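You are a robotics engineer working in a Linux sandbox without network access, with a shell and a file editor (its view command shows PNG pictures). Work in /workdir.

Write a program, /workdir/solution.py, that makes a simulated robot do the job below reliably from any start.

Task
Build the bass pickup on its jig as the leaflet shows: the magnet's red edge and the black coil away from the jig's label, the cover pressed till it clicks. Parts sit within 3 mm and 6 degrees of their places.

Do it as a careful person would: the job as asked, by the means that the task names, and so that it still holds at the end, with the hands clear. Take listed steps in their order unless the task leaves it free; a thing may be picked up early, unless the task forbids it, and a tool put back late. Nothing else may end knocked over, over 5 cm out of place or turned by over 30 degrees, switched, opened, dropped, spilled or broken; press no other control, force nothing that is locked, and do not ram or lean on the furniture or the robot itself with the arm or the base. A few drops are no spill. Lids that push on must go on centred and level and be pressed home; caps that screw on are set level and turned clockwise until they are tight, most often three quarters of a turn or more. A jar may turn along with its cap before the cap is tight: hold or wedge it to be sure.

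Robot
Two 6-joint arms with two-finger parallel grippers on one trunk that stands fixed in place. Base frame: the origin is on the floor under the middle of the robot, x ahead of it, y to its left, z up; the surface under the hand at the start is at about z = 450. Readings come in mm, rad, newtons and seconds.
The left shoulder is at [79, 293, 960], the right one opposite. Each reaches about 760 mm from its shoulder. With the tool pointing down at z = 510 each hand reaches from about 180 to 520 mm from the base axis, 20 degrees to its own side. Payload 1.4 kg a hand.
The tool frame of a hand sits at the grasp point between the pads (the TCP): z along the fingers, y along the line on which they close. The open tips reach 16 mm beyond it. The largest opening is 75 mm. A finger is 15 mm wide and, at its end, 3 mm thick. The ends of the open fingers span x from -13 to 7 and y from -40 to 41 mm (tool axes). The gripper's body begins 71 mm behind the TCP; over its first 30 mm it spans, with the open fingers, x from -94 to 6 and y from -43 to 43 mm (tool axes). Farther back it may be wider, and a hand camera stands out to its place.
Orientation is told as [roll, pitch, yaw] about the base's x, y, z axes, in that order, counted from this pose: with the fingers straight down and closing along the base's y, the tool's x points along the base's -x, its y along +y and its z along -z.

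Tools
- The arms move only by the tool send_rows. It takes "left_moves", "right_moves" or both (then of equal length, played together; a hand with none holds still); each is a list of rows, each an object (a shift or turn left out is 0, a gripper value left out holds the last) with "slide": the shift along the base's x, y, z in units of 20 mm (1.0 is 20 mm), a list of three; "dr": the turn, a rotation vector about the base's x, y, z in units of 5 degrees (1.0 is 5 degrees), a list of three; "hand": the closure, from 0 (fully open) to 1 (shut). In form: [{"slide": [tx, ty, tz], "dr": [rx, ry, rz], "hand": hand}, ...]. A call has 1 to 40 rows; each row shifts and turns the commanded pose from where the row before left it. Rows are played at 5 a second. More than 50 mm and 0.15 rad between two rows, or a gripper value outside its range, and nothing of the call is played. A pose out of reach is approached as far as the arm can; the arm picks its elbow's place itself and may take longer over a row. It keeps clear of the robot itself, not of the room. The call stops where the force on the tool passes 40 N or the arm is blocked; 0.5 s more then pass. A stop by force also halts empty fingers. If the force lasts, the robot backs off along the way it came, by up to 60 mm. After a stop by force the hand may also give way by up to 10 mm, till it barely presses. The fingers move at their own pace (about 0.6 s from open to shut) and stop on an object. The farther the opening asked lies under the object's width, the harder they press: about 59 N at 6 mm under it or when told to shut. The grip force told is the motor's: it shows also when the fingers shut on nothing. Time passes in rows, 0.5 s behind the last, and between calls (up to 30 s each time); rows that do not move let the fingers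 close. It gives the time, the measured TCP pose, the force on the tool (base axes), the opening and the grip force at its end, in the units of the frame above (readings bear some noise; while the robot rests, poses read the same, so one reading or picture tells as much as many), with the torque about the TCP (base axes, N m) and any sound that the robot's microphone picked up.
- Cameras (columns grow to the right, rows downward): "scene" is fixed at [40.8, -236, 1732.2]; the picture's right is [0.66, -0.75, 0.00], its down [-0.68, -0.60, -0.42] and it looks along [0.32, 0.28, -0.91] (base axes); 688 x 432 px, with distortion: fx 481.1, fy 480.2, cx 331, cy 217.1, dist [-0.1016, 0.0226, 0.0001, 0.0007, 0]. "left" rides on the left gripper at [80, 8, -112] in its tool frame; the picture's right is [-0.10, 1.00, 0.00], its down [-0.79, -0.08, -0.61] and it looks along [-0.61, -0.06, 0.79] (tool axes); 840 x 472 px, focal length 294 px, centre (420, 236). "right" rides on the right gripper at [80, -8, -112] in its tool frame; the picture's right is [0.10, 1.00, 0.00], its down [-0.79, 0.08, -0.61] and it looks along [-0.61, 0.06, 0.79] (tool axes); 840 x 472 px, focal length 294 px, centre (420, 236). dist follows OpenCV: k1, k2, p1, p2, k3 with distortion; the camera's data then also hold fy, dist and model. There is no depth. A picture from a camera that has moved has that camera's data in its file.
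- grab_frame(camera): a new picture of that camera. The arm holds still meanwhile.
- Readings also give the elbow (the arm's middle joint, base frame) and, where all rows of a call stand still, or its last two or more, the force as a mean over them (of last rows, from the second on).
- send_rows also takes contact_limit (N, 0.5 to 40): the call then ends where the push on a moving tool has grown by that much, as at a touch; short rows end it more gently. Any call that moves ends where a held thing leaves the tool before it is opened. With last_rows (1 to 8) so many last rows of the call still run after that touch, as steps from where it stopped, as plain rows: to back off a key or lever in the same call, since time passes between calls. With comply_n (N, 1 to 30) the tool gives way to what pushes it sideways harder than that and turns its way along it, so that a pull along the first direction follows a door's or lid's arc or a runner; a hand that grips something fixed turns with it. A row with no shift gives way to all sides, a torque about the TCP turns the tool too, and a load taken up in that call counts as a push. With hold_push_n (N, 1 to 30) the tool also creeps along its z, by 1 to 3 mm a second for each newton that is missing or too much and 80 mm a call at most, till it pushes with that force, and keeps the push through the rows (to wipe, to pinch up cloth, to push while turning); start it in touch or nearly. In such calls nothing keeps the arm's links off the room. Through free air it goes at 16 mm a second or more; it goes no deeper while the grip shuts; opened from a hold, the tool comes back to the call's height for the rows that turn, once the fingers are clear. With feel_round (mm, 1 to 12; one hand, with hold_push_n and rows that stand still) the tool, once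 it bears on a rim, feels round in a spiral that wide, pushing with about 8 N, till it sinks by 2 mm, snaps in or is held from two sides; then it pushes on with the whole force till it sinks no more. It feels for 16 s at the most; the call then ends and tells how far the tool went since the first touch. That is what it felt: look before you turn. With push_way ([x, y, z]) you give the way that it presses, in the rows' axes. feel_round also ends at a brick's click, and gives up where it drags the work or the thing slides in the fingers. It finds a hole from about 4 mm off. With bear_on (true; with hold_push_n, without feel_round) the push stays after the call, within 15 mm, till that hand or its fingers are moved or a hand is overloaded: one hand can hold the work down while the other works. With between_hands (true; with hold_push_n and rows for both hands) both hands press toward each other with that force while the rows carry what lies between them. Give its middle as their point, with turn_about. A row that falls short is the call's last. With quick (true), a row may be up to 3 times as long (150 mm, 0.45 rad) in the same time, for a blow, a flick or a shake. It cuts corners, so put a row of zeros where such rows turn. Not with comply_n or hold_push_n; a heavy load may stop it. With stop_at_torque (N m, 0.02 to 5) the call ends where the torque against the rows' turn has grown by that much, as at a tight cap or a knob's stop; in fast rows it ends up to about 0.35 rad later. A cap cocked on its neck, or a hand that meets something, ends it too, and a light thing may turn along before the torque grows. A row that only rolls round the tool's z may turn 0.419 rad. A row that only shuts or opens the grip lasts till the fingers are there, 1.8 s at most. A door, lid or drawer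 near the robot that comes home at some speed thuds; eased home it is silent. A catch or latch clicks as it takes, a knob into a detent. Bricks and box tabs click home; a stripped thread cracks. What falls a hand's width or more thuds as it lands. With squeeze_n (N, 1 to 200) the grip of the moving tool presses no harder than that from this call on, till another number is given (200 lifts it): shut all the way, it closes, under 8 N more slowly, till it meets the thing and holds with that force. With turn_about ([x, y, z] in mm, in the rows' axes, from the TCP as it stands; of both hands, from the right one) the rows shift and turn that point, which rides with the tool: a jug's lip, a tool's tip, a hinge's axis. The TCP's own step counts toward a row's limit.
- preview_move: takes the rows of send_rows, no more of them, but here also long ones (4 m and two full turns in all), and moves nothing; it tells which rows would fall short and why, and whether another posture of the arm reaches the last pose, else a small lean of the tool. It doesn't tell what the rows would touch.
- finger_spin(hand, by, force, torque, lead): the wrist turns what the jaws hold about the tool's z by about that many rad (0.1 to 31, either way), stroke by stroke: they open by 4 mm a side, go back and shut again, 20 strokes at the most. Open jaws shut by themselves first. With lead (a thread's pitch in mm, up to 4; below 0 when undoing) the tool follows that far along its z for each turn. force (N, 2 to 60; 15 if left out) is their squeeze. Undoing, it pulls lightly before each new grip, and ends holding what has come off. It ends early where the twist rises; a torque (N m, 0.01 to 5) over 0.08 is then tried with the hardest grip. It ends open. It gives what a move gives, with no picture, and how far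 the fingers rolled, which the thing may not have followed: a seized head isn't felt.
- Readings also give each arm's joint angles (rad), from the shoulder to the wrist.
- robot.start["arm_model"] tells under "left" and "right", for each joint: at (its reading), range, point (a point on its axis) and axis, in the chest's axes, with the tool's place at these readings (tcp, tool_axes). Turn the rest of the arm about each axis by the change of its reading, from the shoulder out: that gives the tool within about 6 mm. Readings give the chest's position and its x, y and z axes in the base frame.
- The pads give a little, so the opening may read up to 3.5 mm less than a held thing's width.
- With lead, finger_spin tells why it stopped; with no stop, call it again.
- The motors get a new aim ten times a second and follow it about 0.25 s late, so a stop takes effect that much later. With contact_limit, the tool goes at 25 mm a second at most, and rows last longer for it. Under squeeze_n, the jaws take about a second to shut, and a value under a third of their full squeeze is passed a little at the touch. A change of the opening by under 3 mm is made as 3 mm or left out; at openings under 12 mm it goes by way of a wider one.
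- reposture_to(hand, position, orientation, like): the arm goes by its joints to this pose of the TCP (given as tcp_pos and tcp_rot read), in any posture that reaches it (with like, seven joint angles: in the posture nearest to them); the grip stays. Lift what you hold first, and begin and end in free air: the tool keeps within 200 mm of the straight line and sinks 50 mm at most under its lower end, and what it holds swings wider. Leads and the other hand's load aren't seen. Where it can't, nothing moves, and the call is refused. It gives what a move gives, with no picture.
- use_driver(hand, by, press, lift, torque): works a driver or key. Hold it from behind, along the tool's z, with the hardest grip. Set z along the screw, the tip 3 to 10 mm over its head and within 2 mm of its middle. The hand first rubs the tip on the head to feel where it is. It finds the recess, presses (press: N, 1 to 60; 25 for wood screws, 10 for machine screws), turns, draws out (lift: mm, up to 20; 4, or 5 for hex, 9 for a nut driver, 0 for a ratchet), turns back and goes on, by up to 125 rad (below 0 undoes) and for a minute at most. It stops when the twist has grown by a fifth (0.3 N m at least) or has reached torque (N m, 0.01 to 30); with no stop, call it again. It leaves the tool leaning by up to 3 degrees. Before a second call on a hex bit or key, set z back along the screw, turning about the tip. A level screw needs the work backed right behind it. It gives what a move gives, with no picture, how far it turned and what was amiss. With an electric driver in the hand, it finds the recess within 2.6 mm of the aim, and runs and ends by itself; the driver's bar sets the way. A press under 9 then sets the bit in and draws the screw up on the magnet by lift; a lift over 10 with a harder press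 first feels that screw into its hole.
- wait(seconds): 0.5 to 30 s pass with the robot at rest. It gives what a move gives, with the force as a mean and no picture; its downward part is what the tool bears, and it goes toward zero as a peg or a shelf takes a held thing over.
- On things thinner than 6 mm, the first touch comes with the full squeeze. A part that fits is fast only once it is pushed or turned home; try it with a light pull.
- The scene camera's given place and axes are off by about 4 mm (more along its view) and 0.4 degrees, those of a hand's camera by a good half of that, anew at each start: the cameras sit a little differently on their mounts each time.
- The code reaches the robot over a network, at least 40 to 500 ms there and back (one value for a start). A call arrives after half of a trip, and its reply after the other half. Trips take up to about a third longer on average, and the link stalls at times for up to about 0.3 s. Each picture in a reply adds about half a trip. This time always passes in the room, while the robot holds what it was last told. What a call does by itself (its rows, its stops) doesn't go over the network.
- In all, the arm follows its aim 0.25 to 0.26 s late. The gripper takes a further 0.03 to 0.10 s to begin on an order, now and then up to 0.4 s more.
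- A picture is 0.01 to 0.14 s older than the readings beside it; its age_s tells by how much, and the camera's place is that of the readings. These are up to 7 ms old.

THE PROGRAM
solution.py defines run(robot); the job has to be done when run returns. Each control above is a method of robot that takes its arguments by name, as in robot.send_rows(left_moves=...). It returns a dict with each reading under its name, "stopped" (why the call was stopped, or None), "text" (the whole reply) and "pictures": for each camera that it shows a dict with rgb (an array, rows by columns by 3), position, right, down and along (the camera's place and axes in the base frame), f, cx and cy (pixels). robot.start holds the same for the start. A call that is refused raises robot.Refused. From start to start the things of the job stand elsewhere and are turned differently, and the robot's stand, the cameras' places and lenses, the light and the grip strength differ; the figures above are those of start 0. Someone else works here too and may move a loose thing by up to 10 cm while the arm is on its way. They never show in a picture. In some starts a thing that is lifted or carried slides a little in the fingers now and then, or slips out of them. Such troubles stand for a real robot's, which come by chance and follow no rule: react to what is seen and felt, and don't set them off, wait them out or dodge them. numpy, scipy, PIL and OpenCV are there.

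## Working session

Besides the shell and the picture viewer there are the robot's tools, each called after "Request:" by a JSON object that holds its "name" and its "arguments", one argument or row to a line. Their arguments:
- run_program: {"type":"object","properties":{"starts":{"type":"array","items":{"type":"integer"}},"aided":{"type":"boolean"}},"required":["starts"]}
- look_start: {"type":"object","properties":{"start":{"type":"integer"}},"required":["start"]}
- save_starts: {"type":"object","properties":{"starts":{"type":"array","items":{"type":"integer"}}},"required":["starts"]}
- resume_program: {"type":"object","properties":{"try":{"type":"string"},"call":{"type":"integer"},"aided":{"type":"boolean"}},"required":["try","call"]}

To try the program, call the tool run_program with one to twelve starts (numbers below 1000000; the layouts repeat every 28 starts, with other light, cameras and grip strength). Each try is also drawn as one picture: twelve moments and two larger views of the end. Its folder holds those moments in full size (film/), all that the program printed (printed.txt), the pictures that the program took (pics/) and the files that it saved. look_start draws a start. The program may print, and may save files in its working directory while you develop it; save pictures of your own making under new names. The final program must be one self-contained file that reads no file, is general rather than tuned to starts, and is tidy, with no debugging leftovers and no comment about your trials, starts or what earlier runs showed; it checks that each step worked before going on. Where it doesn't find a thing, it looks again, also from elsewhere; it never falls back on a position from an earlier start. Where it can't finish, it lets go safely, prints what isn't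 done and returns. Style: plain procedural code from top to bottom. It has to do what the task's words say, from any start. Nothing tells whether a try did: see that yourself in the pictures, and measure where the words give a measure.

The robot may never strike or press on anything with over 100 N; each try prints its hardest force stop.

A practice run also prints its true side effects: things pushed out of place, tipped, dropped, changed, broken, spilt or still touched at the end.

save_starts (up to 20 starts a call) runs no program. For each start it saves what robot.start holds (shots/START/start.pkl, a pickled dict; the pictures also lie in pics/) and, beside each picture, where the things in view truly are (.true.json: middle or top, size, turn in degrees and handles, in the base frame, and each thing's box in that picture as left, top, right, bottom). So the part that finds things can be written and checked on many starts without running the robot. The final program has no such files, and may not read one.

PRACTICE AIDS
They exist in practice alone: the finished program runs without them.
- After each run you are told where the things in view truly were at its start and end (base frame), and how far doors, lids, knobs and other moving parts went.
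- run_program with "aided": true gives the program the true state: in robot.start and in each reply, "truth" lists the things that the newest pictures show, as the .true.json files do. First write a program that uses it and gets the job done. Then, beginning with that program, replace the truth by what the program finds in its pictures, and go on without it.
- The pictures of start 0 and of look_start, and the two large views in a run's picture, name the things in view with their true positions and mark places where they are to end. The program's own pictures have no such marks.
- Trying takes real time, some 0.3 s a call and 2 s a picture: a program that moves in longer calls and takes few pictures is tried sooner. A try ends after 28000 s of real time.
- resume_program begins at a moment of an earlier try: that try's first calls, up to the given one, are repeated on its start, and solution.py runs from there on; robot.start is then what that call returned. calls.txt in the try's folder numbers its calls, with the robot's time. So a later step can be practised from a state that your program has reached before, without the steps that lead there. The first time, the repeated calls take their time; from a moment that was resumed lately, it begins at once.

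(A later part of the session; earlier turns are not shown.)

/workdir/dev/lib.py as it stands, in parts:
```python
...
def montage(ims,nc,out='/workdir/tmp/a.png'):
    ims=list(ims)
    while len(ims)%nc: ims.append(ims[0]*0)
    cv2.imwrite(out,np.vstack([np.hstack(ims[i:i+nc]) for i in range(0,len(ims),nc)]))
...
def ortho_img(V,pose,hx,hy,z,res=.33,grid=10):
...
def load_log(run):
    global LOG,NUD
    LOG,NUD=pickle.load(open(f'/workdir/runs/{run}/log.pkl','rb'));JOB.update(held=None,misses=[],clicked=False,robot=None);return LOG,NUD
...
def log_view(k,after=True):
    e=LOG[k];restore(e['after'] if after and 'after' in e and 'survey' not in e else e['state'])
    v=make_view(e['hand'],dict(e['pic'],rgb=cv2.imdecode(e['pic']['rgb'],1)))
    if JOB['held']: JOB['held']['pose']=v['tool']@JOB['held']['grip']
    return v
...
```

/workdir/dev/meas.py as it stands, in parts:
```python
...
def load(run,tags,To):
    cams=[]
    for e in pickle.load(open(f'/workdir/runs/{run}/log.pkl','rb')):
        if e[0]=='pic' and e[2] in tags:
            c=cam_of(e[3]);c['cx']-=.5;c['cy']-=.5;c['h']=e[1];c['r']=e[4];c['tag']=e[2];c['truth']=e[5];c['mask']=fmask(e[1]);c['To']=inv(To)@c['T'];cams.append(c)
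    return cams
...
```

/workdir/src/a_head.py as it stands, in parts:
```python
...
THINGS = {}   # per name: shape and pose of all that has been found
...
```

```bash
cd /workdir && cat dev/hooks.py dev/lib.py
```

```text
# ======== dev hooks
import pickle as _pk, traceback as _tb, copy as _cp, time as _tm
np.set_printoptions(precision=2,suppress=True,linewidth=200)
_LOG=[];_OUT=[]
def _p(*a):
    _OUT.append(f"{JOB['reply']['time_s']:6.0f} "+' '.join(f'{x:.2f}' if isinstance(x,float) else str(x) for x in a))
def _d(t): return np.r_[t[:3],np.degrees(t[3:])].round(1)
def _snap(): return {n:{k:v for k,v in t.items() if k!='shape'} for n,t in THINGS.items()},_cp.deepcopy(ARMS),JOB['held'] and JOB['held']['name']
def _wrap(name,after=None,before=None):
    f=globals()[name]
    def g(*a,**k):
        b=before(*a,**k) if before else None
        r=f(*a,**k)
        if after: after(r,b,*a,**k)
        return r
    globals()[name]=g
_make=make_view
def make_view(hand,picture):
    _LOG.append(dict(hand=hand,pic=dict(picture,rgb=cv2.imencode('.png',picture['rgb'])[1]),state=_snap(),t=JOB['reply']['time_s']))
    JOB['view']=_make(hand,picture);return JOB['view']
def _look(r,b,hand,sought=None,scope=1.0):
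    _LOG[-1].update(after=_snap(),sought=sought and sought['name'],scope=scope,score=r);h=JOB['held']
    _p(f'  look#{len(_LOG)-1}','dtool',_d(pose_twist(inv(b[0])@tool_pose(hand)))[:3],*(('score',float(r),'moved',_d(pose_twist(inv(b[1])@sought['pose']))) if sought else ()),
       *(('held',float(h['score']),_d(pose_twist(h['grip']@inv(h['first grip'])))) if h else ()))
_wrap('look',_look,lambda hand,sought=None,scope=1:(tool_pose(hand),sought and sought['pose']))
def _survey(r,b):
    _LOG[-1].update(after=_snap(),survey=True,bare=JOB.get('bare'))
    _p(f'SURVEY#{len(_LOG)-1}',r,{n[:7]:round(float(t['score']),2) for n,t in THINGS.items() if 'score' in t and (t['loose'] or n=='rest')})
_wrap('survey',_survey)
def _desc(T): return f"({T[0,3]:.0f},{T[1,3]:.0f}) yaw{np.degrees(np.arctan2(-T[0,1],T[1,1])):.0f} lean{np.degrees(np.arcsin(-T[2,0])):.0f}"
_wrap('choose_grasp',lambda r,b,thing,step:_p('PLAN',thing['name'],*((r['hand'],float(r['cost']),_desc(r['pose']@r['approach']),'tip',carry(r['grasp'],[.6,0,16]).round(),'skew',np.degrees(norm(pose_twist(inv(r['grasp'])@r['approach'])[3:])).round(),'open',round(r['opening'])) if r else ('none',))))
_wrap('choose_place',lambda r,b,hand,step:_p(' to',r and (r[0]['name'],r[2],_desc(r[0]['pose']@r[1]@inv(JOB['held']['grip'])))))
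_wrap('pick',lambda r,b,thing,plan:_p(' pick',r,'open',ARMS[plan['hand']]['opening'],'off',_d(pose_twist(thing['grip']@plan['grasp'])) if r else ''))
_wrap('enter',lambda r,b,hand,base,offset,step:_p('  enter',r,*((_d(pose_twist(inv(base['pose']@offset@shift(z=step['entry']))@tool_pose(hand)@JOB['held']['grip'])),JOB['reply'][hand+'_wrist_force']) if JOB['held'] else ())))
_wrap('place',lambda r,b,*a:_p(' place',r))
_wrap('seated',lambda r,b,hand,thing,step:_p(' SEATED',thing['name'],r,_d(thing['off']) if 'off' in thing else None))
_wrap('reset_command',None,lambda hand:_p('  !!CUT',[l for l in JOB['reply']['text'].split('\n') if not l.startswith(('left_','right_','chest','time')) and 'allow' not in l]))
_NUD=[]
_wrap('nudge',lambda r,b,hand,change:_NUD.append((hand,change,b[1],ARMS[hand]['q']-b[0])),lambda hand,change:(ARMS[hand]['q'],ARMS[hand]['pulse'].copy()))
_wrap('trim',lambda r,b,hand,goal,point,tol:r or _p('   trim',len(_NUD)-b[0],b[1][[1,3,4,5]],'->',steering(hand,goal,point)[1][[1,3,4,5]]),lambda hand,goal,point,tol:(len(_NUD),steering(hand,goal,point)[1]))
def _snd(r,b,hand,*a,**k):
    for l in JOB['reply']['text'].split('\n'):
        if not l.startswith(('left','right','chest','time','stopped')) and l.strip(): _p('  >>',l)
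_wrap('play',_snd)
_run=run
def run(robot):
    t0=_tm.time()
    try: _run(robot)
    except Exception: _OUT.append(_tb.format_exc())
    _pk.dump((_LOG,_NUD),open('log.pkl','wb'));open('out.txt','w').write('\n'.join(_OUT)+'\n')
    print('real',round(_tm.time()-t0),'seated',sum('SEATED' in l and 'True' in l for l in _OUT),'surveys',sum('SURVEY' in l for l in _OUT),'misses',sum('enter False' in l for l in _OUT),_OUT[-1][-150:] if 'Traceback' in _OUT[-1] else '')
# dev: loads src parts into one namespace
import glob,pickle,sys,time,os
def load_src(ns,upto='z'):
    for f in sorted(glob.glob('/workdir/src/*.py')):
        if os.path.basename(f)[0]<=upto: exec(compile(open(f).read(),f,'exec'),ns)
load_src(globals())
np.set_printoptions(precision=2,suppress=True,linewidth=170)
class FakeRobot: pass
def load_survey(run):
    out,st,cams=pickle.load(open(f'/workdir/runs/{run}/survey.pkl','rb'))
    r=FakeRobot();r.start=dict(st,pictures=cams);set_up(r)
    for o in out: o['pic']['rgb']=cv2.imdecode(o['pic']['rgb'],1)
    return out
def survey_views(run):
    out=load_survey(run);V=[]
    for o in out:
        a=ARMS[o['hand']];a['q']=o['q'];a['opening']=o['opening']
        v=make_view(o['hand'],o['pic']);v['tag']=o['tag'];V.append(v)
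    return V
def truth(start):
    import json
    T=[]
    for f in glob.glob(f'/workdir/shots/{start%28}/**/*.true.json',recursive=True):
        d=json.load(open(f));d=d if isinstance(d,list) else d['things']
        for t in d:
            if not any(t['name']==u['name'] and t['centre']==u['centre'] for u in T): T.append(t)
    return T
def overlay(view,things=None,sc=1,crop=None,mask=True,r=1):
    im=view['rgb'][...,::-1].copy();o=np.zeros(2)
    if mask:
        e=cv2.morphologyEx(view['free'].astype(np.uint8),cv2.MORPH_GRADIENT,np.ones((2,2)));im[e>0]=(0,255,0)
    if crop is not None:
        o=np.clip(np.array(crop[:2])-np.array(crop[2:])/2,0,np.array(im.shape[1::-1])-crop[2:]).astype(int);im=im[o[1]:o[1]+crop[3],o[0]:o[0]+crop[2]]
    im=cv2.resize(im,None,fx=sc,fy=sc,interpolation=cv2.INTER_CUBIC if sc>=1 else cv2.INTER_AREA)
    for t in (THINGS.values() if things is None else things):
        e=visible_edges(view,t)
        for p in project(view,carry(t['pose'],e[:,:3])): cv2.circle(im,tuple((((p-o+.5)*sc-.5)*16).astype(int).tolist()),int(12*r),(255,0,255),-1,cv2.LINE_AA,4)
    return im
def montage(ims,nc,out='/workdir/tmp/a.png'):
    ims=list(ims)
    while len(ims)%nc: ims.append(ims[0]*0)
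    cv2.imwrite(out,np.vstack([np.hstack(ims[i:i+nc]) for i in range(0,len(ims),nc)]))
def calibrated(run,tag='cal'):
    V=survey_views(run);T,E,B=pickle.load(open(f'/workdir/tmp/{tag}_{run}.pkl','rb'))
    for n,t in T.items(): t['shape']=SHAPES[t['kind']];THINGS[n]=t
    for h in SIDE: ARMS[h]['errors']=E[h]
    for v,b in zip(V,B): v['bias']=b;place_view(v)
    return V
def save_cal(run,V,tag='cal'): pickle.dump((dict(THINGS),{h:ARMS[h]['errors'] for h in SIDE},[v['bias'] for v in V]),open(f'/workdir/tmp/{tag}_{run}.pkl','wb'))
def ortho_img(V,pose,hx,hy,z,res=.33,grid=10):
    G=np.stack(np.meshgrid(np.arange(-hx,hx,res),np.arange(hy,-hy,-res),[z],indexing='xy'),-1)[:,:,0];G=carry(pose,G)
    A=0;W=1e-9
    for v in V:
        p=project(v,G).astype(np.float32);w=sample(v['free'],p)*(200/norm(G-v['pose'][:3,3],axis=2))**6
        A=A+w[...,None]*cv2.remap(tones(v),p[...,0],p[...,1],1);W=W+w
    im=np.clip(np.exp(A/W[...,None])*135-10,0,255).astype(np.uint8)[...,::-1].copy()
    for x in np.arange(-200,201,grid):
        for y in np.arange(-200,201,grid): cv2.circle(im,(int((x+hx)/res),int((hy-y)/res)),1 if x or y else 3,(255,0,255),-1)
    return im
TN={'base plate':'plate','bar magnet':'magnet','black coil':'black coil','cream coil':'cream coil','mounting ring':'ring','pickup cover':'cover'}
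def centre(t): return carry(t['pose'],[0,0,{'plate':9.5}.get(t['kind'],t['shape']['size'][2]/2)])
def tilt(t): return np.degrees(np.arccos(t['pose'][2,2]))
def truth_frame(run):
    TT=truth(int(run.split('start')[1]));T={TN[t['name']]:t for t in TT if t['name'] in TN and TN[t['name']] in THINGS}
    B=np.array([centre(THINGS[n])[:2] for n in T]);A=np.array([T[n]['centre'][:2] for n in T])
    a,b=A-A.mean(0),B-B.mean(0);th=np.arctan2((a[:,0]*b[:,1]-a[:,1]*b[:,0]).sum(),(a*b).sum())
    G=shift(*B.mean(0))@spin(2,th)@shift(*-A.mean(0))
    return G,[dict(t,centre=carry(G,t['centre'])) for t in TT]
def load_log(run):
    global LOG,NUD
    LOG,NUD=pickle.load(open(f'/workdir/runs/{run}/log.pkl','rb'));JOB.update(held=None,misses=[],clicked=False,robot=None);return LOG,NUD
def restore(st):
    import copy
    T,A,h=copy.deepcopy(st);THINGS.clear();ARMS.update(A)
    for n,t in T.items(): t['shape']=SHAPES[t['kind']];THINGS[n]=t
    JOB['held']=THINGS[h] if h else None
def log_view(k,after=True):
    e=LOG[k];restore(e['after'] if after and 'after' in e and 'survey' not in e else e['state'])
    v=make_view(e['hand'],dict(e['pic'],rgb=cv2.imdecode(e['pic']['rgb'],1)))
    if JOB['held']: JOB['held']['pose']=v['tool']@JOB['held']['grip']
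    return v
def show(run,ks,nc=2,sc=2,size=(420,280),c=(420,170),**kw):
    load_log(run);ims=[]
    for k in ks:
        im=overlay(log_view(k),sc=sc,crop=c+size,**kw);cv2.putText(im,str(k),(5,25),0,.8,(0,255,255),2);ims.append(im)
    montage(ims,nc)
```

```bash
cd /workdir && sed -n 15,45p src/e_find.py; cat runs/014_start0/out.txt | cut -c1-170 | head -150
```

```text
    "rack": ("rack", (12,), [(76, 34, 0, 0, WOOD)]
             + [(4, 4, x, j * 20, BLACK) for x in (-54, -18, 18, 54) for j in BOTH]),
    "cover": ("cover", (23,), [(50, 28, 0, 0, BLACK)]),
    "ring": ("ring", (11,), [(66, 37, 0, 0, CREAM), (50, 28, 0, 0, (0, 0, 0))]),
    "cream coil": ("coil", (12,), [(44, 11, 0, 0, CREAM)] + COIL_HOLES),
    "black coil": ("coil", (12,), [(44, 11, 0, 0, BLACK)]),
    "magnet": ("magnet", (8,), [(36, 6.5, 0, 0, BLACK), (36, 2.5, 0, 4.5, RED)]),
    "plate": ("plate", (11, 15, 19), [(44, 3, 0, j * 21, WOOD) for j in BOTH]),
    "rest": ("rest", (7,), [(5, 30, i * 30, 0, WOOD) for i in BOTH] + [(25, 6, 0, 0, WOOD)]),
}


def add_thing(name, kind, pose, freedom=ON_BENCH):
    """Notes a thing; its freedom is the covariance of the ways in which it can lie otherwise."""
    THINGS[name] = {"name": name, "kind": kind, "shape": SHAPES[kind], "pose": pose, "prior": pose,
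                    "spread": freedom, "freedom": freedom, "loose": kind in GRIPS}
    return THINGS[name]


def settle(thing):
    thing.update(prior=thing["pose"], spread=KNOWN)


def tones(view):
    """The picture's colours as logarithms, counted from the colour of the bench."""
    if "tones" not in view:
        pixels = project(view, GRID[40:220:4, 60:320:4].reshape(-1, 3))
        logs = np.log(cv2.GaussianBlur(view["image"], (0, 0), 0.7) + 10)
        seen = sample(logs, pixels)[sample(view["free"], pixels)]
        view["tones"] = logs - np.median(seen if len(seen) else logs.reshape(-1, 3), axis=0)
    return view["tones"]
   143 SURVEY#27 True {'cover': 0.77, 'ring': 0.8, 'cream c': 0.64, 'black c': 0.77, 'magnet': 0.79, 'plate': 0.7, 'rest': 0.74, 'pole 1': 0.53, 'pole 2': 0.47, 'pole 3':
   143 PLAN plate left 1.44 (261,145) yaw-107 lean14 tip [10.  0.  5.] skew 0.00 open 60
   186   look#28 dtool [ 1.  -0.7 -0.3] score 0.79 moved [-0.1 -0.1 -0.1  0.6  0.  -0. ]
   190   look#29 dtool [-0.2 -0.7  0.2] score 0.82 moved [ 0.1 -0.  -0.  -0.1 -0.2  0.1]
   197    trim 4 [17.71 14.94  0.49  0.59] -> [2.5  7.88 1.14 0.59]
   201    trim 1 [0.07 1.53 0.91 0.28] -> [0.13 0.19 0.54 0.08]
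   201   look#30 dtool [-0.7 -0.5  0. ] score 0.80 moved [-0.3 -0.  -0.3 -0.3  0.2 -0. ]
   208  pick True open 46.90 off [-0.   0.   0.4 -0.  -0.2  0. ]
   208   look#31 dtool [ 0.7  1.1 -0.4] held 0.69 [-0.1 -0.  -0.1 -0.1  0.  -0.3]
   208  to ('jig', True, '(420,-10) yaw-88 lean10')
   214   look#32 dtool [-0.2  0.3 -0.3] held 0.75 [-0.1 -0.   0.2  0.   0.4 -0.2]
   218   look#33 dtool [1.2 0.2 0.3] held 0.70 [-0.  -0.   0.  -0.1 -0.1 -0.2]
   228    trim 6 [6.09 2.17 2.69 0.43] -> [6.01 0.2  0.08 0.07]
   228   look#34 dtool [-0.9 -0.7 -0.3] held 0.70 [ 0.  -0.   0.  -0.1 -0.2 -0.1]
   235    trim 4 [6.55 0.01 1.23 0.09] -> [6.89 0.18 0.2  0.03]
   235   look#35 dtool [ 0.8  0.7 -0. ] held 0.72 [ 0.  -0.  -0.1 -0.1 -0.1 -0.2]
   240    trim 3 [6.83 0.15 1.32 0.06] -> [7.07 0.2  0.07 0.06]
   240   look#36 dtool [0.5 0.3 0. ] held 0.72 [ 0.  -0.  -0.  -0.1 -0.2 -0.2]
   259    trim 12 [6.92 0.21 0.44 0.04] -> [7.29 0.42 0.48 0.03]
   264   enter True [ 2.2  0.  -8.1  1.5  1.  -0.3] [-3.5, 4.2, 0.2]
   272  place True
   272   look#37 dtool [-1.2 -1.4  0.8] score 0.84 moved [ 0.2 -0.2  0.4 -0.1  0.4  0.1]
   272  SEATED plate True [ 0.3 -0.1  0.4 -0.1  0.4  0.1]
   272 PLAN magnet right 6.42 (568,-202) yaw129 lean-5 tip [-4.  0.  2.] skew 15.00 open 30
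   290   look#38 dtool [-0.3 -0.7 -0.1] score 0.87 moved [ 0.4 -0.9  0.  -0.   0.   0.1]
   294   look#39 dtool [-0.2  0.1 -0.6] score 0.82 moved [-0.3  0.6 -0.  -0.   0.   0. ]
   299    trim 3 [12.6   1.71  3.1   0.33] -> [8.93 0.95 4.46 0.2 ]
   320    trim 12 [5.98 1.91 3.6  0.11] -> [16.07 26.36  1.1   0.39]
   320   look#40 dtool [-0.6 -0.1 -0.1] score 0.69 moved [-0.6 -3.6 -0.   0.  -0.  -1.5]
   320  pick False open 29.80 off 
   466 SURVEY#68 True {'rest': 0.74, 'cover': 0.76, 'ring': 0.78, 'cream c': 0.64, 'black c': 0.76, 'magnet': 0.76, 'pole 1': 0.52, 'pole 2': 0.51, 'pole 3': 0.49, 'pole 
   466 PLAN magnet right 6.14 (570,-200) yaw127 lean-5 tip [-4.  0.  2.] skew 15.00 open 30
   504   look#69 dtool [-0.5 -0.8 -0. ] score 0.87 moved [ 0.  -0.5 -0.  -0.   0.   0.1]
   509   look#70 dtool [ 1.1  0.9 -0.2] score 0.84 moved [ 0.6 -0.4 -0.  -0.   0.  -0.2]
   513    trim 2 [12.99  1.1   0.19  0.29] -> [7.66 0.24 1.63 0.39]
   521    trim 4 [3.8  2.63 0.56 0.23] -> [0.35 0.88 0.91 0.47]
   521   look#71 dtool [-1.2 -0.7 -0.4] score 0.80 moved [-0.2  0.4 -0.  -0.   0.   0.1]
   528  pick True open 12.30 off [1.  0.  0.3 0.  0.2 0. ]
   528   look#72 dtool [0.2 0.5 0.6] held 0.84 [-0.1  0.  -0.3  0.  -0.2 -0.1]
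   528  to ('plate', True, '(420,-23) yaw92 lean-5')
   535   look#73 dtool [-1.5  0.5  0.2] held 0.87 [-0.2  0.  -0.5  0.   0.1 -0. ]
   540   look#74 dtool [ 1.9 -1.  -0.2] held 0.80 [-0.3  0.  -0.5 -0.  -0.1 -0. ]
   555    trim 10 [2.13 1.23 1.35 0.22] -> [2.53 0.13 0.08 0.14]
   555   look#75 dtool [-1.   0.3 -0. ] held 0.76 [-0.2  0.  -0.5 -0.  -0.1 -0. ]
   559    trim 2 [2.76 0.41 0.94 0.05] -> [3.73 0.07 0.1  0.09]
   559   look#76 dtool [ 0.1  0.4 -0.1] held 0.76 [-0.2  0.  -0.4 -0.  -0.2 -0. ]
   566    trim 4 [3.85 0.35 0.28 0.06] -> [6.58 0.17 0.11 0.12]
   566   look#77 dtool [ 0.2 -0.3  0.2] held 0.74 [-0.2  0.  -0.4 -0.  -0.2 -0. ]
   571    trim 3 [6.26 0.   0.33 0.06] -> [10.22  0.1   0.19  0.12]
   574   enter True [-1.9  0.8 -2.6  0.6  1.1 -0. ] [-3.4, -2.2, 1.7]
   582  place True
   582   look#78 dtool [-0.6  0.6  0.2] score 0.81 moved [-0.1 -0.3  1.  -0.4  0.6  0.2]
   582  SEATED magnet True [-0.1 -0.4  1.  -0.4  0.6  0.2]
   582 PLAN cream coil right 1.37 (314,-23) yaw-10 lean0 tip [10.  0.  7.] skew 0.00 open 35
   590   look#79 dtool [ 1.6  0.4 -0. ] score 0.75 moved [ 0.  -0.   0.   0.   0.   0.1]
   594   look#80 dtool [ 0.4  0.1 -0.1] score 0.77 moved [-0.2 -0.1  0.  -0.   0.  -0.1]
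   601    trim 2 [0.51 1.59 0.35 0.29] -> [0.53 0.07 0.14 0.68]
   601   look#81 dtool [-1.3 -0.7  0.1] score 0.77 moved [-0.  0.  0. -0.  0.  0.]
   608  pick True open 21.90 off [1.5 0.  0.2 0.  0.3 0. ]
   608   look#82 dtool [-0.1 -0.2  0.1] held 0.68 [ 0.  -0.  -0.1  0.1 -0.   0.1]
   608  to ('plate', True, '(433,-29) yaw92 lean0')
   615   look#83 dtool [-0.2  0.1 -0.1] held 0.63 [ 0.1 -0.  -0.3  0.1  0.1  0.1]
   619   look#84 dtool [-0.1  0.1 -0.2] held 0.64 [ 0.1 -0.  -0.4  0.1  0.1  0.1]
   638    trim 12 [4.37 3.64 0.07 0.28] -> [22.34  0.08  0.2   0.02]
   638   look#85 dtool [0.2 0.  0.3] held 0.64 [ 0.1 -0.  -0.3  0.1  0.1  0.1]
   645    trim 4 [21.89  0.14  0.35  0.07] -> [23.77  0.05  0.01  0.04]
   645   look#86 dtool [ 0.4 -0.4 -0.1] held 0.64 [ 0.1 -0.  -0.3  0.1  0.1  0. ]
   662    trim 11 [23.75  0.07  0.63  0.05] -> [31.27  0.01  0.23  0.01]
   662   look#87 dtool [-0.8  0.3  0.1] held 0.64 [ 0.1 -0.  -0.3  0.1  0.1 -0. ]
   680    trim 12 [31.31  0.17  0.77  0.24] -> [52.52  1.27  0.31  0.09]
   683   enter True [ 2.4 -0.5 -2.5 -3.9 -3.5 -0.2] [-3.6, -3.7, 1.2]
   691  place True
   691   look#88 dtool [ 0.5 -0.1 -0.1] score 0.72 moved [ 0.5 -0.3  0.8 -0.2 -0.1  0. ]
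   691  SEATED cream coil True [ 0.3  0.1  0.8 -0.3 -0.1  0.1]
   691 PLAN black coil none
   836 SURVEY#116 True {'rest': 0.74, 'cover': 0.66, 'ring': 0.79, 'black c': 0.78, 'pole 1': 0.51, 'pole 2': 0.49, 'pole 3': 0.49, 'pole 4': 0.47, 'pole 5': 0.45, 'pole 
   836 PLAN black coil right 3.81 (372,-178) yaw72 lean-0 tip [-10.   0.   7.] skew 0.00 open 35
   873   look#117 dtool [-0.1  0.7  0.4] score 0.74 moved [-0.1 -0.1 -0.  -0.  -0.  -0.1]
   877   look#118 dtool [-0.1  0.1 -0.3] score 0.77 moved [ 0.1  0.1 -0.  -0.  -0.   0.1]
   883    trim 2 [0.58 2.01 0.3  0.19] -> [0.57 0.75 0.54 0.31]
   883   look#119 dtool [ 0.5 -0.4 -0. ] score 0.79 moved [ 0.1  0.1 -0.  -0.  -0.   0. ]
   890  pick True open 22.00 off [-0.5  0.  -0.4  0.  -0.2  0. ]
   890   look#120 dtool [-0.2 -0.2  0.2] held 0.73 [ 0.  -0.   0.5  0.1 -0.4 -0.2]
   890  to ('plate', True, '(408,-33) yaw92 lean-1')
   895   look#121 dtool [-0.6  0.  -0.7] held 0.71 [ 0.1 -0.   0.3  0.1 -0.3 -0.2]
   899   look#122 dtool [-0.   0.4  0.1] held 0.69 [ 0.  -0.   0.1  0.  -0.1 -0.2]
   914    trim 10 [5.16 3.19 0.91 0.08] -> [5.42 0.2  0.23 0.03]
   914   look#123 dtool [-0.2  0.1 -0.1] held 0.71 [ 0.1 -0.   0.3  0.1 -0.2 -0.2]
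   917    trim 1 [5.46 0.28 0.47 0.08] -> [5.48 0.18 0.14 0.03]
   917   look#124 dtool [-0.4 -0.1 -0. ] held 0.70 [ 0.1 -0.   0.2  0.1 -0.2 -0.2]
   928    trim 7 [5.58 0.42 0.13 0.07] -> [6.13 0.17 0.08 0.03]
   928   look#125 dtool [0.2 0.2 0.1] held 0.69 [ 0.  -0.   0.2  0.1 -0.2 -0.2]
   932   enter True [-0.   0.9 -2.2  0.7  0.3  0.1] [-2.2, -1.9, 0.8]
   939  place True
   939   look#126 dtool [ 0.7 -0.3 -0.1] score 0.81 moved [ 0.3 -1.1  0.4  0.9 -0.1 -0.1]
   939  SEATED black coil True [ 0.3 -0.8  0.3  0.9 -0.1 -0.1]
   939 PLAN pole 1 right 0.93 (540,-119) yaw-90 lean-10 tip [ 0.  0. 15.] skew 0.00 open 22
   950   look#127 dtool [-0.4  0.2 -0.6] score 0.43 moved [-0.4  0.1 -0.  -0.  -0.  -0. ]
   953   look#128 dtool [-0.7  0.3 -0.3] score 0.35 moved [ 0.  -0.1 -0.  -0.  -0.  -0. ]
   956    trim 1 [14.9   1.77  0.67  0.15] -> [7.73 0.3  0.57 0.12]
   958   look#129 dtool [0.3 0.  0.1] score 0.44 moved [-0.2 -0.3 -0.  -0.  -0.  -0. ]
   965  pick True open 8.00 off [-0.9  0.  -0.5  0.   0.3  0. ]
   965   look#130 dtool [ 1.6 -1.   0.6] held 0.00 [-0.  0. -0.  0. -0.  0.]
   965  to ('black coil', True, '(412,-53) yaw-58 lean-10')
   970   look#131 dtool [-1.3  0.1 -0.1] held 0.00 [-0.  0. -0.  0. -0. -0.]
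   973   look#132 dtool [ 1.8  0.  -0. ] held 0.00 [-0. -0.  0. -0. -0. -0.]
   981    trim 5 [6.94 2.69 0.34 0.07] -> [12.6   0.11  0.24  0.13]
   981   look#133 dtool [ 0.3 -0.3  0. ] held 0.00 [-0. -0.  0. -0. -0.  0.]
   984   enter True [-0.6 -3.4 -6.6 -2.5 -0.3  0.2] [-5.3, -3.0, 1.5]
   992  place True
   992   look#134 dtool [ 0.1 -0.   0.4] score 0.79 moved [ 0.1 -0.6  0.8  0.9  0.1 -0. ]
   992  SEATED pole 1 True [ 0.3 -0.2  0.9  0.9  0.1 -0. ]
   992 PLAN pole 2 right 0.51 (282,-107) yaw105 lean-5 tip [ 0.  0. 14.] skew 0.00 open 22
  1002   look#135 dtool [ 0.1  0.5 -0.1] score 0.53 moved [ 0.4  0.   0.   0.   0.  -0. ]
  1006   look#136 dtool [-0.1 -0.3  0. ] score 0.53 moved [ 0.  -0.1 -0.   0.   0.  -0. ]
  1008    trim 1 [10.08  5.89  1.38  0.54] -> [1.88 5.45 1.49 0.71]
  1017    trim 4 [1.81 2.19 0.88 0.53] -> [0.55 1.11 0.07 0.05]
  1017   look#137 dtool [-0.4  0.9 -0.4] score 0.53 moved [ 0.1 -0.1 -0.  -0.   0.   0. ]
  1024  pick True open 7.80 off [ 0.4  0.  -0.1  0.   1.   0. ]
  1024   look#138 dtool [-0.3 -0.4  0.4] held 0.00 [ 0.  0. -0. -0. -0.  0.]
  1024  to ('black coil', True, '(411,-34) yaw-58 lean-4')
  1033   look#139 dtool [ 0.6 -0.  -0.5] held 0.00 [ 0. -0. -0.  0. -0. -0.]
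  1037   look#140 dtool [ 0.5 -0.   0.3] held 0.00 [-0.  0. -0.  0. -0. -0.]
  1043    trim 4 [4.83 3.5  1.07 0.03] -> [5.51 0.15 0.06 0.13]
  1043   look#141 dtool [-0.5  0.3 -0.1] held 0.00 [-0.  0. -0.  0.  0. -0.]
  1062    trim 12 [5.7  0.31 0.59 0.02] -> [14.13  0.01  0.62  0.09]
  1062   look#142 dtool [-0.5  0.1  0.2] held 0.00 [-0.  0.  0.  0. -0. -0.]
  1080    trim 12 [14.02  0.17  1.14  0.15] -> [23.43  0.42  0.22  0.19]
  1080   look#143 dtool [ 1.3 -0.2 -0.2] held 0.00 [-0. -0. -0. -0. -0.  0.]
  1096    trim 10 [23.35  0.48  1.1   0.03] -> [24.83  0.17  0.23  0.06]
  1099   enter True [-0.5 -3.1 -5.5 -4.2  0.1  0.2] [-4.6, -2.6, 0.0]
  1106  place True
  1106   look#144 dtool [-0.5 -0.3  0.2] score 0.75 moved [ 0.  -0.3  0.   0.5  0.1 -0. ]
  1106  SEATED pole 2 True [-0.1 -0.5  0.   0.5  0.   0. ]
  1106 PLAN pole 3 right 1.02 (364,25) yaw-0 lean5 tip [ 0.  0. 14.] skew 0.00 open 22
  1114   look#145 dtool [-0.2  0.1 -0.7] score 0.61 moved [ 0.2 -0.2 -0.  -0.   0.   0. ]
  1119   look#146 dtool [ 0.2 -0.1  0. ] score 0.73 moved [ 0.1  0.1 -0.  -0.   0.   0. ]
  1123    trim 2 [13.2   3.5   0.97  0.43] -> [8.88 3.49 2.78 0.56]
  1126   look#147 dtool [-0.3 -0.  -0.1] score 0.62 moved [-0.1 -0.1 -0.   0.   0.   0. ]
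  1133  pick True open 8.00 off [ 0.5  0.  -0.4  0.   0.   0. ]
  1133   look#148 dtool [0.7 0.5 0.1] held 0.00 [ 0.  0.  0.  0. -0.  0.]
  1133  to ('black coil', True, '(409,-13) yaw-58 lean5')
  1138   look#149 dtool [ 0.8 -0.2 -0.2] held 0.00 [ 0.  0. -0. -0. -0. -0.]
  1142   look#150 dtool [-0.5 -0.  -0.2] held 0.00 [-0. -0. -0.  0. -0.  0.]
  1160    trim 12 [12.16  3.95  0.87  0.18] -> [22.21  0.56  0.09  0.08]
  1160   look#151 dtool [-0.2  0.4  0. ] held 0.00 [ 0. -0.  0. -0. -0. -0.]
  1179    trim 12 [22.2   0.98  0.24  0.08] -> [37.69  1.21  0.62  0.02]
  1179   look#152 dtool [ 0.2 -0.1 -0.1] held 0.00 [ 0. -0.  0.  0. -0. -0.]
  1198    trim 12 [37.75  1.2   0.88  0.06] -> [40.89  0.15  0.16  0.09]
  1198   look#153 dtool [-0.6  0.8  0.3] held 0.00 [ 0. -0. -0. -0. -0. -0.]
```

```bash
cd /workdir && cat tmp/exp20.py; cat tmp/l1.py; ls runs; ls runs/014_start0; cat dev/plan.py
```

```text
import pickle
def raw(hand): return np.delete(JOB["reply"][hand+"_joint angles"],2)*[-SIDE[hand],1,1,1,1,-SIDE[hand]]
def run(robot):
    set_up(robot)
    D=[]
    def rec(tag,hand,**k): D.append(dict(tag=tag,hand=hand,cmd=ARMS[hand]["command"].copy(),q=raw(hand),load=gravity_load(hand,raw(hand)),**k))
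    for hand in SIDE: reset_command(hand);park(hand)
    for hand,s in SIDE.items():
        use(hand)
        for ip,(x,y,z,yaw,lean) in enumerate([(430,10,880,-88,5),(290,180,880,-40,0),(540,220,880,0,15),(360,260,890,30,-20),(430,200,880,0,40),(400,100,880,80,20)]):
            swing_to(hand,hand_pose(x,s*y,z,rad(s*yaw),rad(lean)))
            base=ARMS[hand]["command"].copy()
            for pat,n in ((np.array([1,-1,1,-1,1,1]),6),(np.array([-1,1,1,-1,-1,-1]),6),(np.array([1,1,-1,-1,1,1]),6)):
                for sg in (1,-1):
                    c=base+sg*pat*rad([3,3.5,3.5,4,4,4]);c0=ARMS[hand]["command"]
                    play(hand,list(np.linspace(c0,c,n+1)[1:])+[c]*2)
                    rec('edge',hand,ip=ip,sg=np.sign(np.round(c-c0,2)),n=n)
    pickle.dump(D,open('out.pkl','wb'))
import sys;sys.path.insert(0,'dev')
from lib import *
def log_survey(run,last=27):
    import lib
    L,_=load_log(run);V=[log_view(k,False) for k in range(last-27,last+1)]
    restore(L[last]['after'])
    for v in V: v['bias']=np.zeros(6);place_view(v);align_view(v,THINGS['jig'],3);adjust([v],list(THINGS.values()),(3,2))
    return V
if __name__=='__main__':
  rows=[]
  for run in ('014_start0','014_start21'):
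    V=log_survey(run);jig=THINGS['jig']
    if heading(jig['pose'])>0: jig['pose']=jig['pose']@spin(2,np.pi)
    for side in (-1,1):
      G=np.stack(np.meshgrid(np.arange(-90,90,.5),[45*side],np.arange(20,-5,-.5),indexing='ij'),-1)[:,0].transpose(1,0,2);G=carry(jig['pose'],G)
      ims=[]
      for k,v in enumerate(V):
        eye=carry(inv(jig['pose']),v['pose'][:3,3]);c=(side*eye[1]-45)/norm(eye)
        if c>0.15:
            p=project(v,G).astype(np.float32)
            if sample(v['free'],p).mean()>.5:
                im=cv2.remap(v['rgb'],p[...,0],p[...,1],2)[...,::-1].copy();cv2.putText(im,f'{k} {c:.2f} s{side}',(0,10),0,.35,(0,255,255));rows.append(im)
  montage([cv2.resize(r,None,fx=1.2,fy=1.2) for r in rows],3)
003_start3
004_start3
005_start2
006_start2
007_start6
008_start18
008_start6
009_start18
009_start6
009_start9
010_start0
011_start1
011_start12
011_start16
011_start21
012_start0
013_start0
014_start0
014_start21
015_start0
015_start1
015_start2
015_start3
015_start6
015_start9
016_start0
017_start0
018_start0
019_start0
020_start0
020_start1
020_start2
020_start9
calls.txt
film
film.png
log.pkl
out.txt
pics
printed.txt
solution.py
import sys;sys.path.insert(0,'dev')
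import lib
from lib import *
lib.within_reach=lambda *a:True
def desc(T): return f"yaw{np.degrees(np.arctan2(-T[1,1],T[0,1]))+90:.0f} lean{np.degrees(np.arcsin(-T[2,0])):.0f}"
def dry(verbose=True):
    for step in STEPS:
        for k in range(3):
            t0=time.time()
            thing=THINGS[step['name']] if step['kind']!='pole' else loose_poles()[0]
            plan=choose_grasp(thing,step)
            if plan is None: print('  ',thing['name'],'NO GRASP',thing['pose'][:2,3]);break
            thing.update(pose=plan['pose'],grip=inv(plan['grasp']),width=plan['width']);JOB['held']=thing
            pl=choose_place(plan['hand'],step);JOB['held']=None
            if pl is None: print('  ',thing['name'],'NO PLACE');break
            T=plan['pose']@plan['approach'];thing['pose']=pl[0]['pose']@pl[1]
            skew=np.degrees(norm(pose_twist(inv(plan['grasp'])@plan['approach'])[3:]))
            if verbose or not pl[2] or plan['cost']>6: print('  ',thing['name'],plan['hand'],f"{plan['cost']:.1f}",T[:2,3].round(),desc(T),'tip',carry(plan['grasp'],[.6,0,16]).round(),f"skew{skew:.0f} open{plan['opening']:.0f}",'->',desc(thing['pose']@plan['grasp']),'' if pl[2] else ('via',thing['pose'][:2,3]),f'{time.time()-t0:.0f}s')
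            if pl[2]: break
        thing['pose']=THINGS[step['on']]['pose']@places_for(step)[0];thing['loose']=False
if __name__=='__main__':
  for run in sys.argv[2:]:
    calibrated(run,'all');JOB.update(pickle.load(open(f'tmp/job_{run}.pkl','rb')));print(run);dry(sys.argv[1]=='v')
```

```bash
cd /workdir && cat > tmp/s1.py <<'E'
import sys;sys.path.insert(0,'dev')
from lib import *
load_log('014_start0')
ims=[]
for k in (28,29,37,73):
    v=log_view(k);p=THINGS['plate']['pose']
    ims.append(ortho_img([v],p,56,30,2.5,res=.14,grid=10))
montage(ims,2)
D=pickle.load(open('runs/020_start0/out.pkl','rb'));print([repr(x) for x in D[0]['q']])
E
python tmp/s1.py
```

```text
['np.float64(-0.66)', 'np.float64(0.913)', 'np.float64(0.871)', 'np.float64(1.264)', 'np.float64(1.555)', 'np.float64(0.894)']
```

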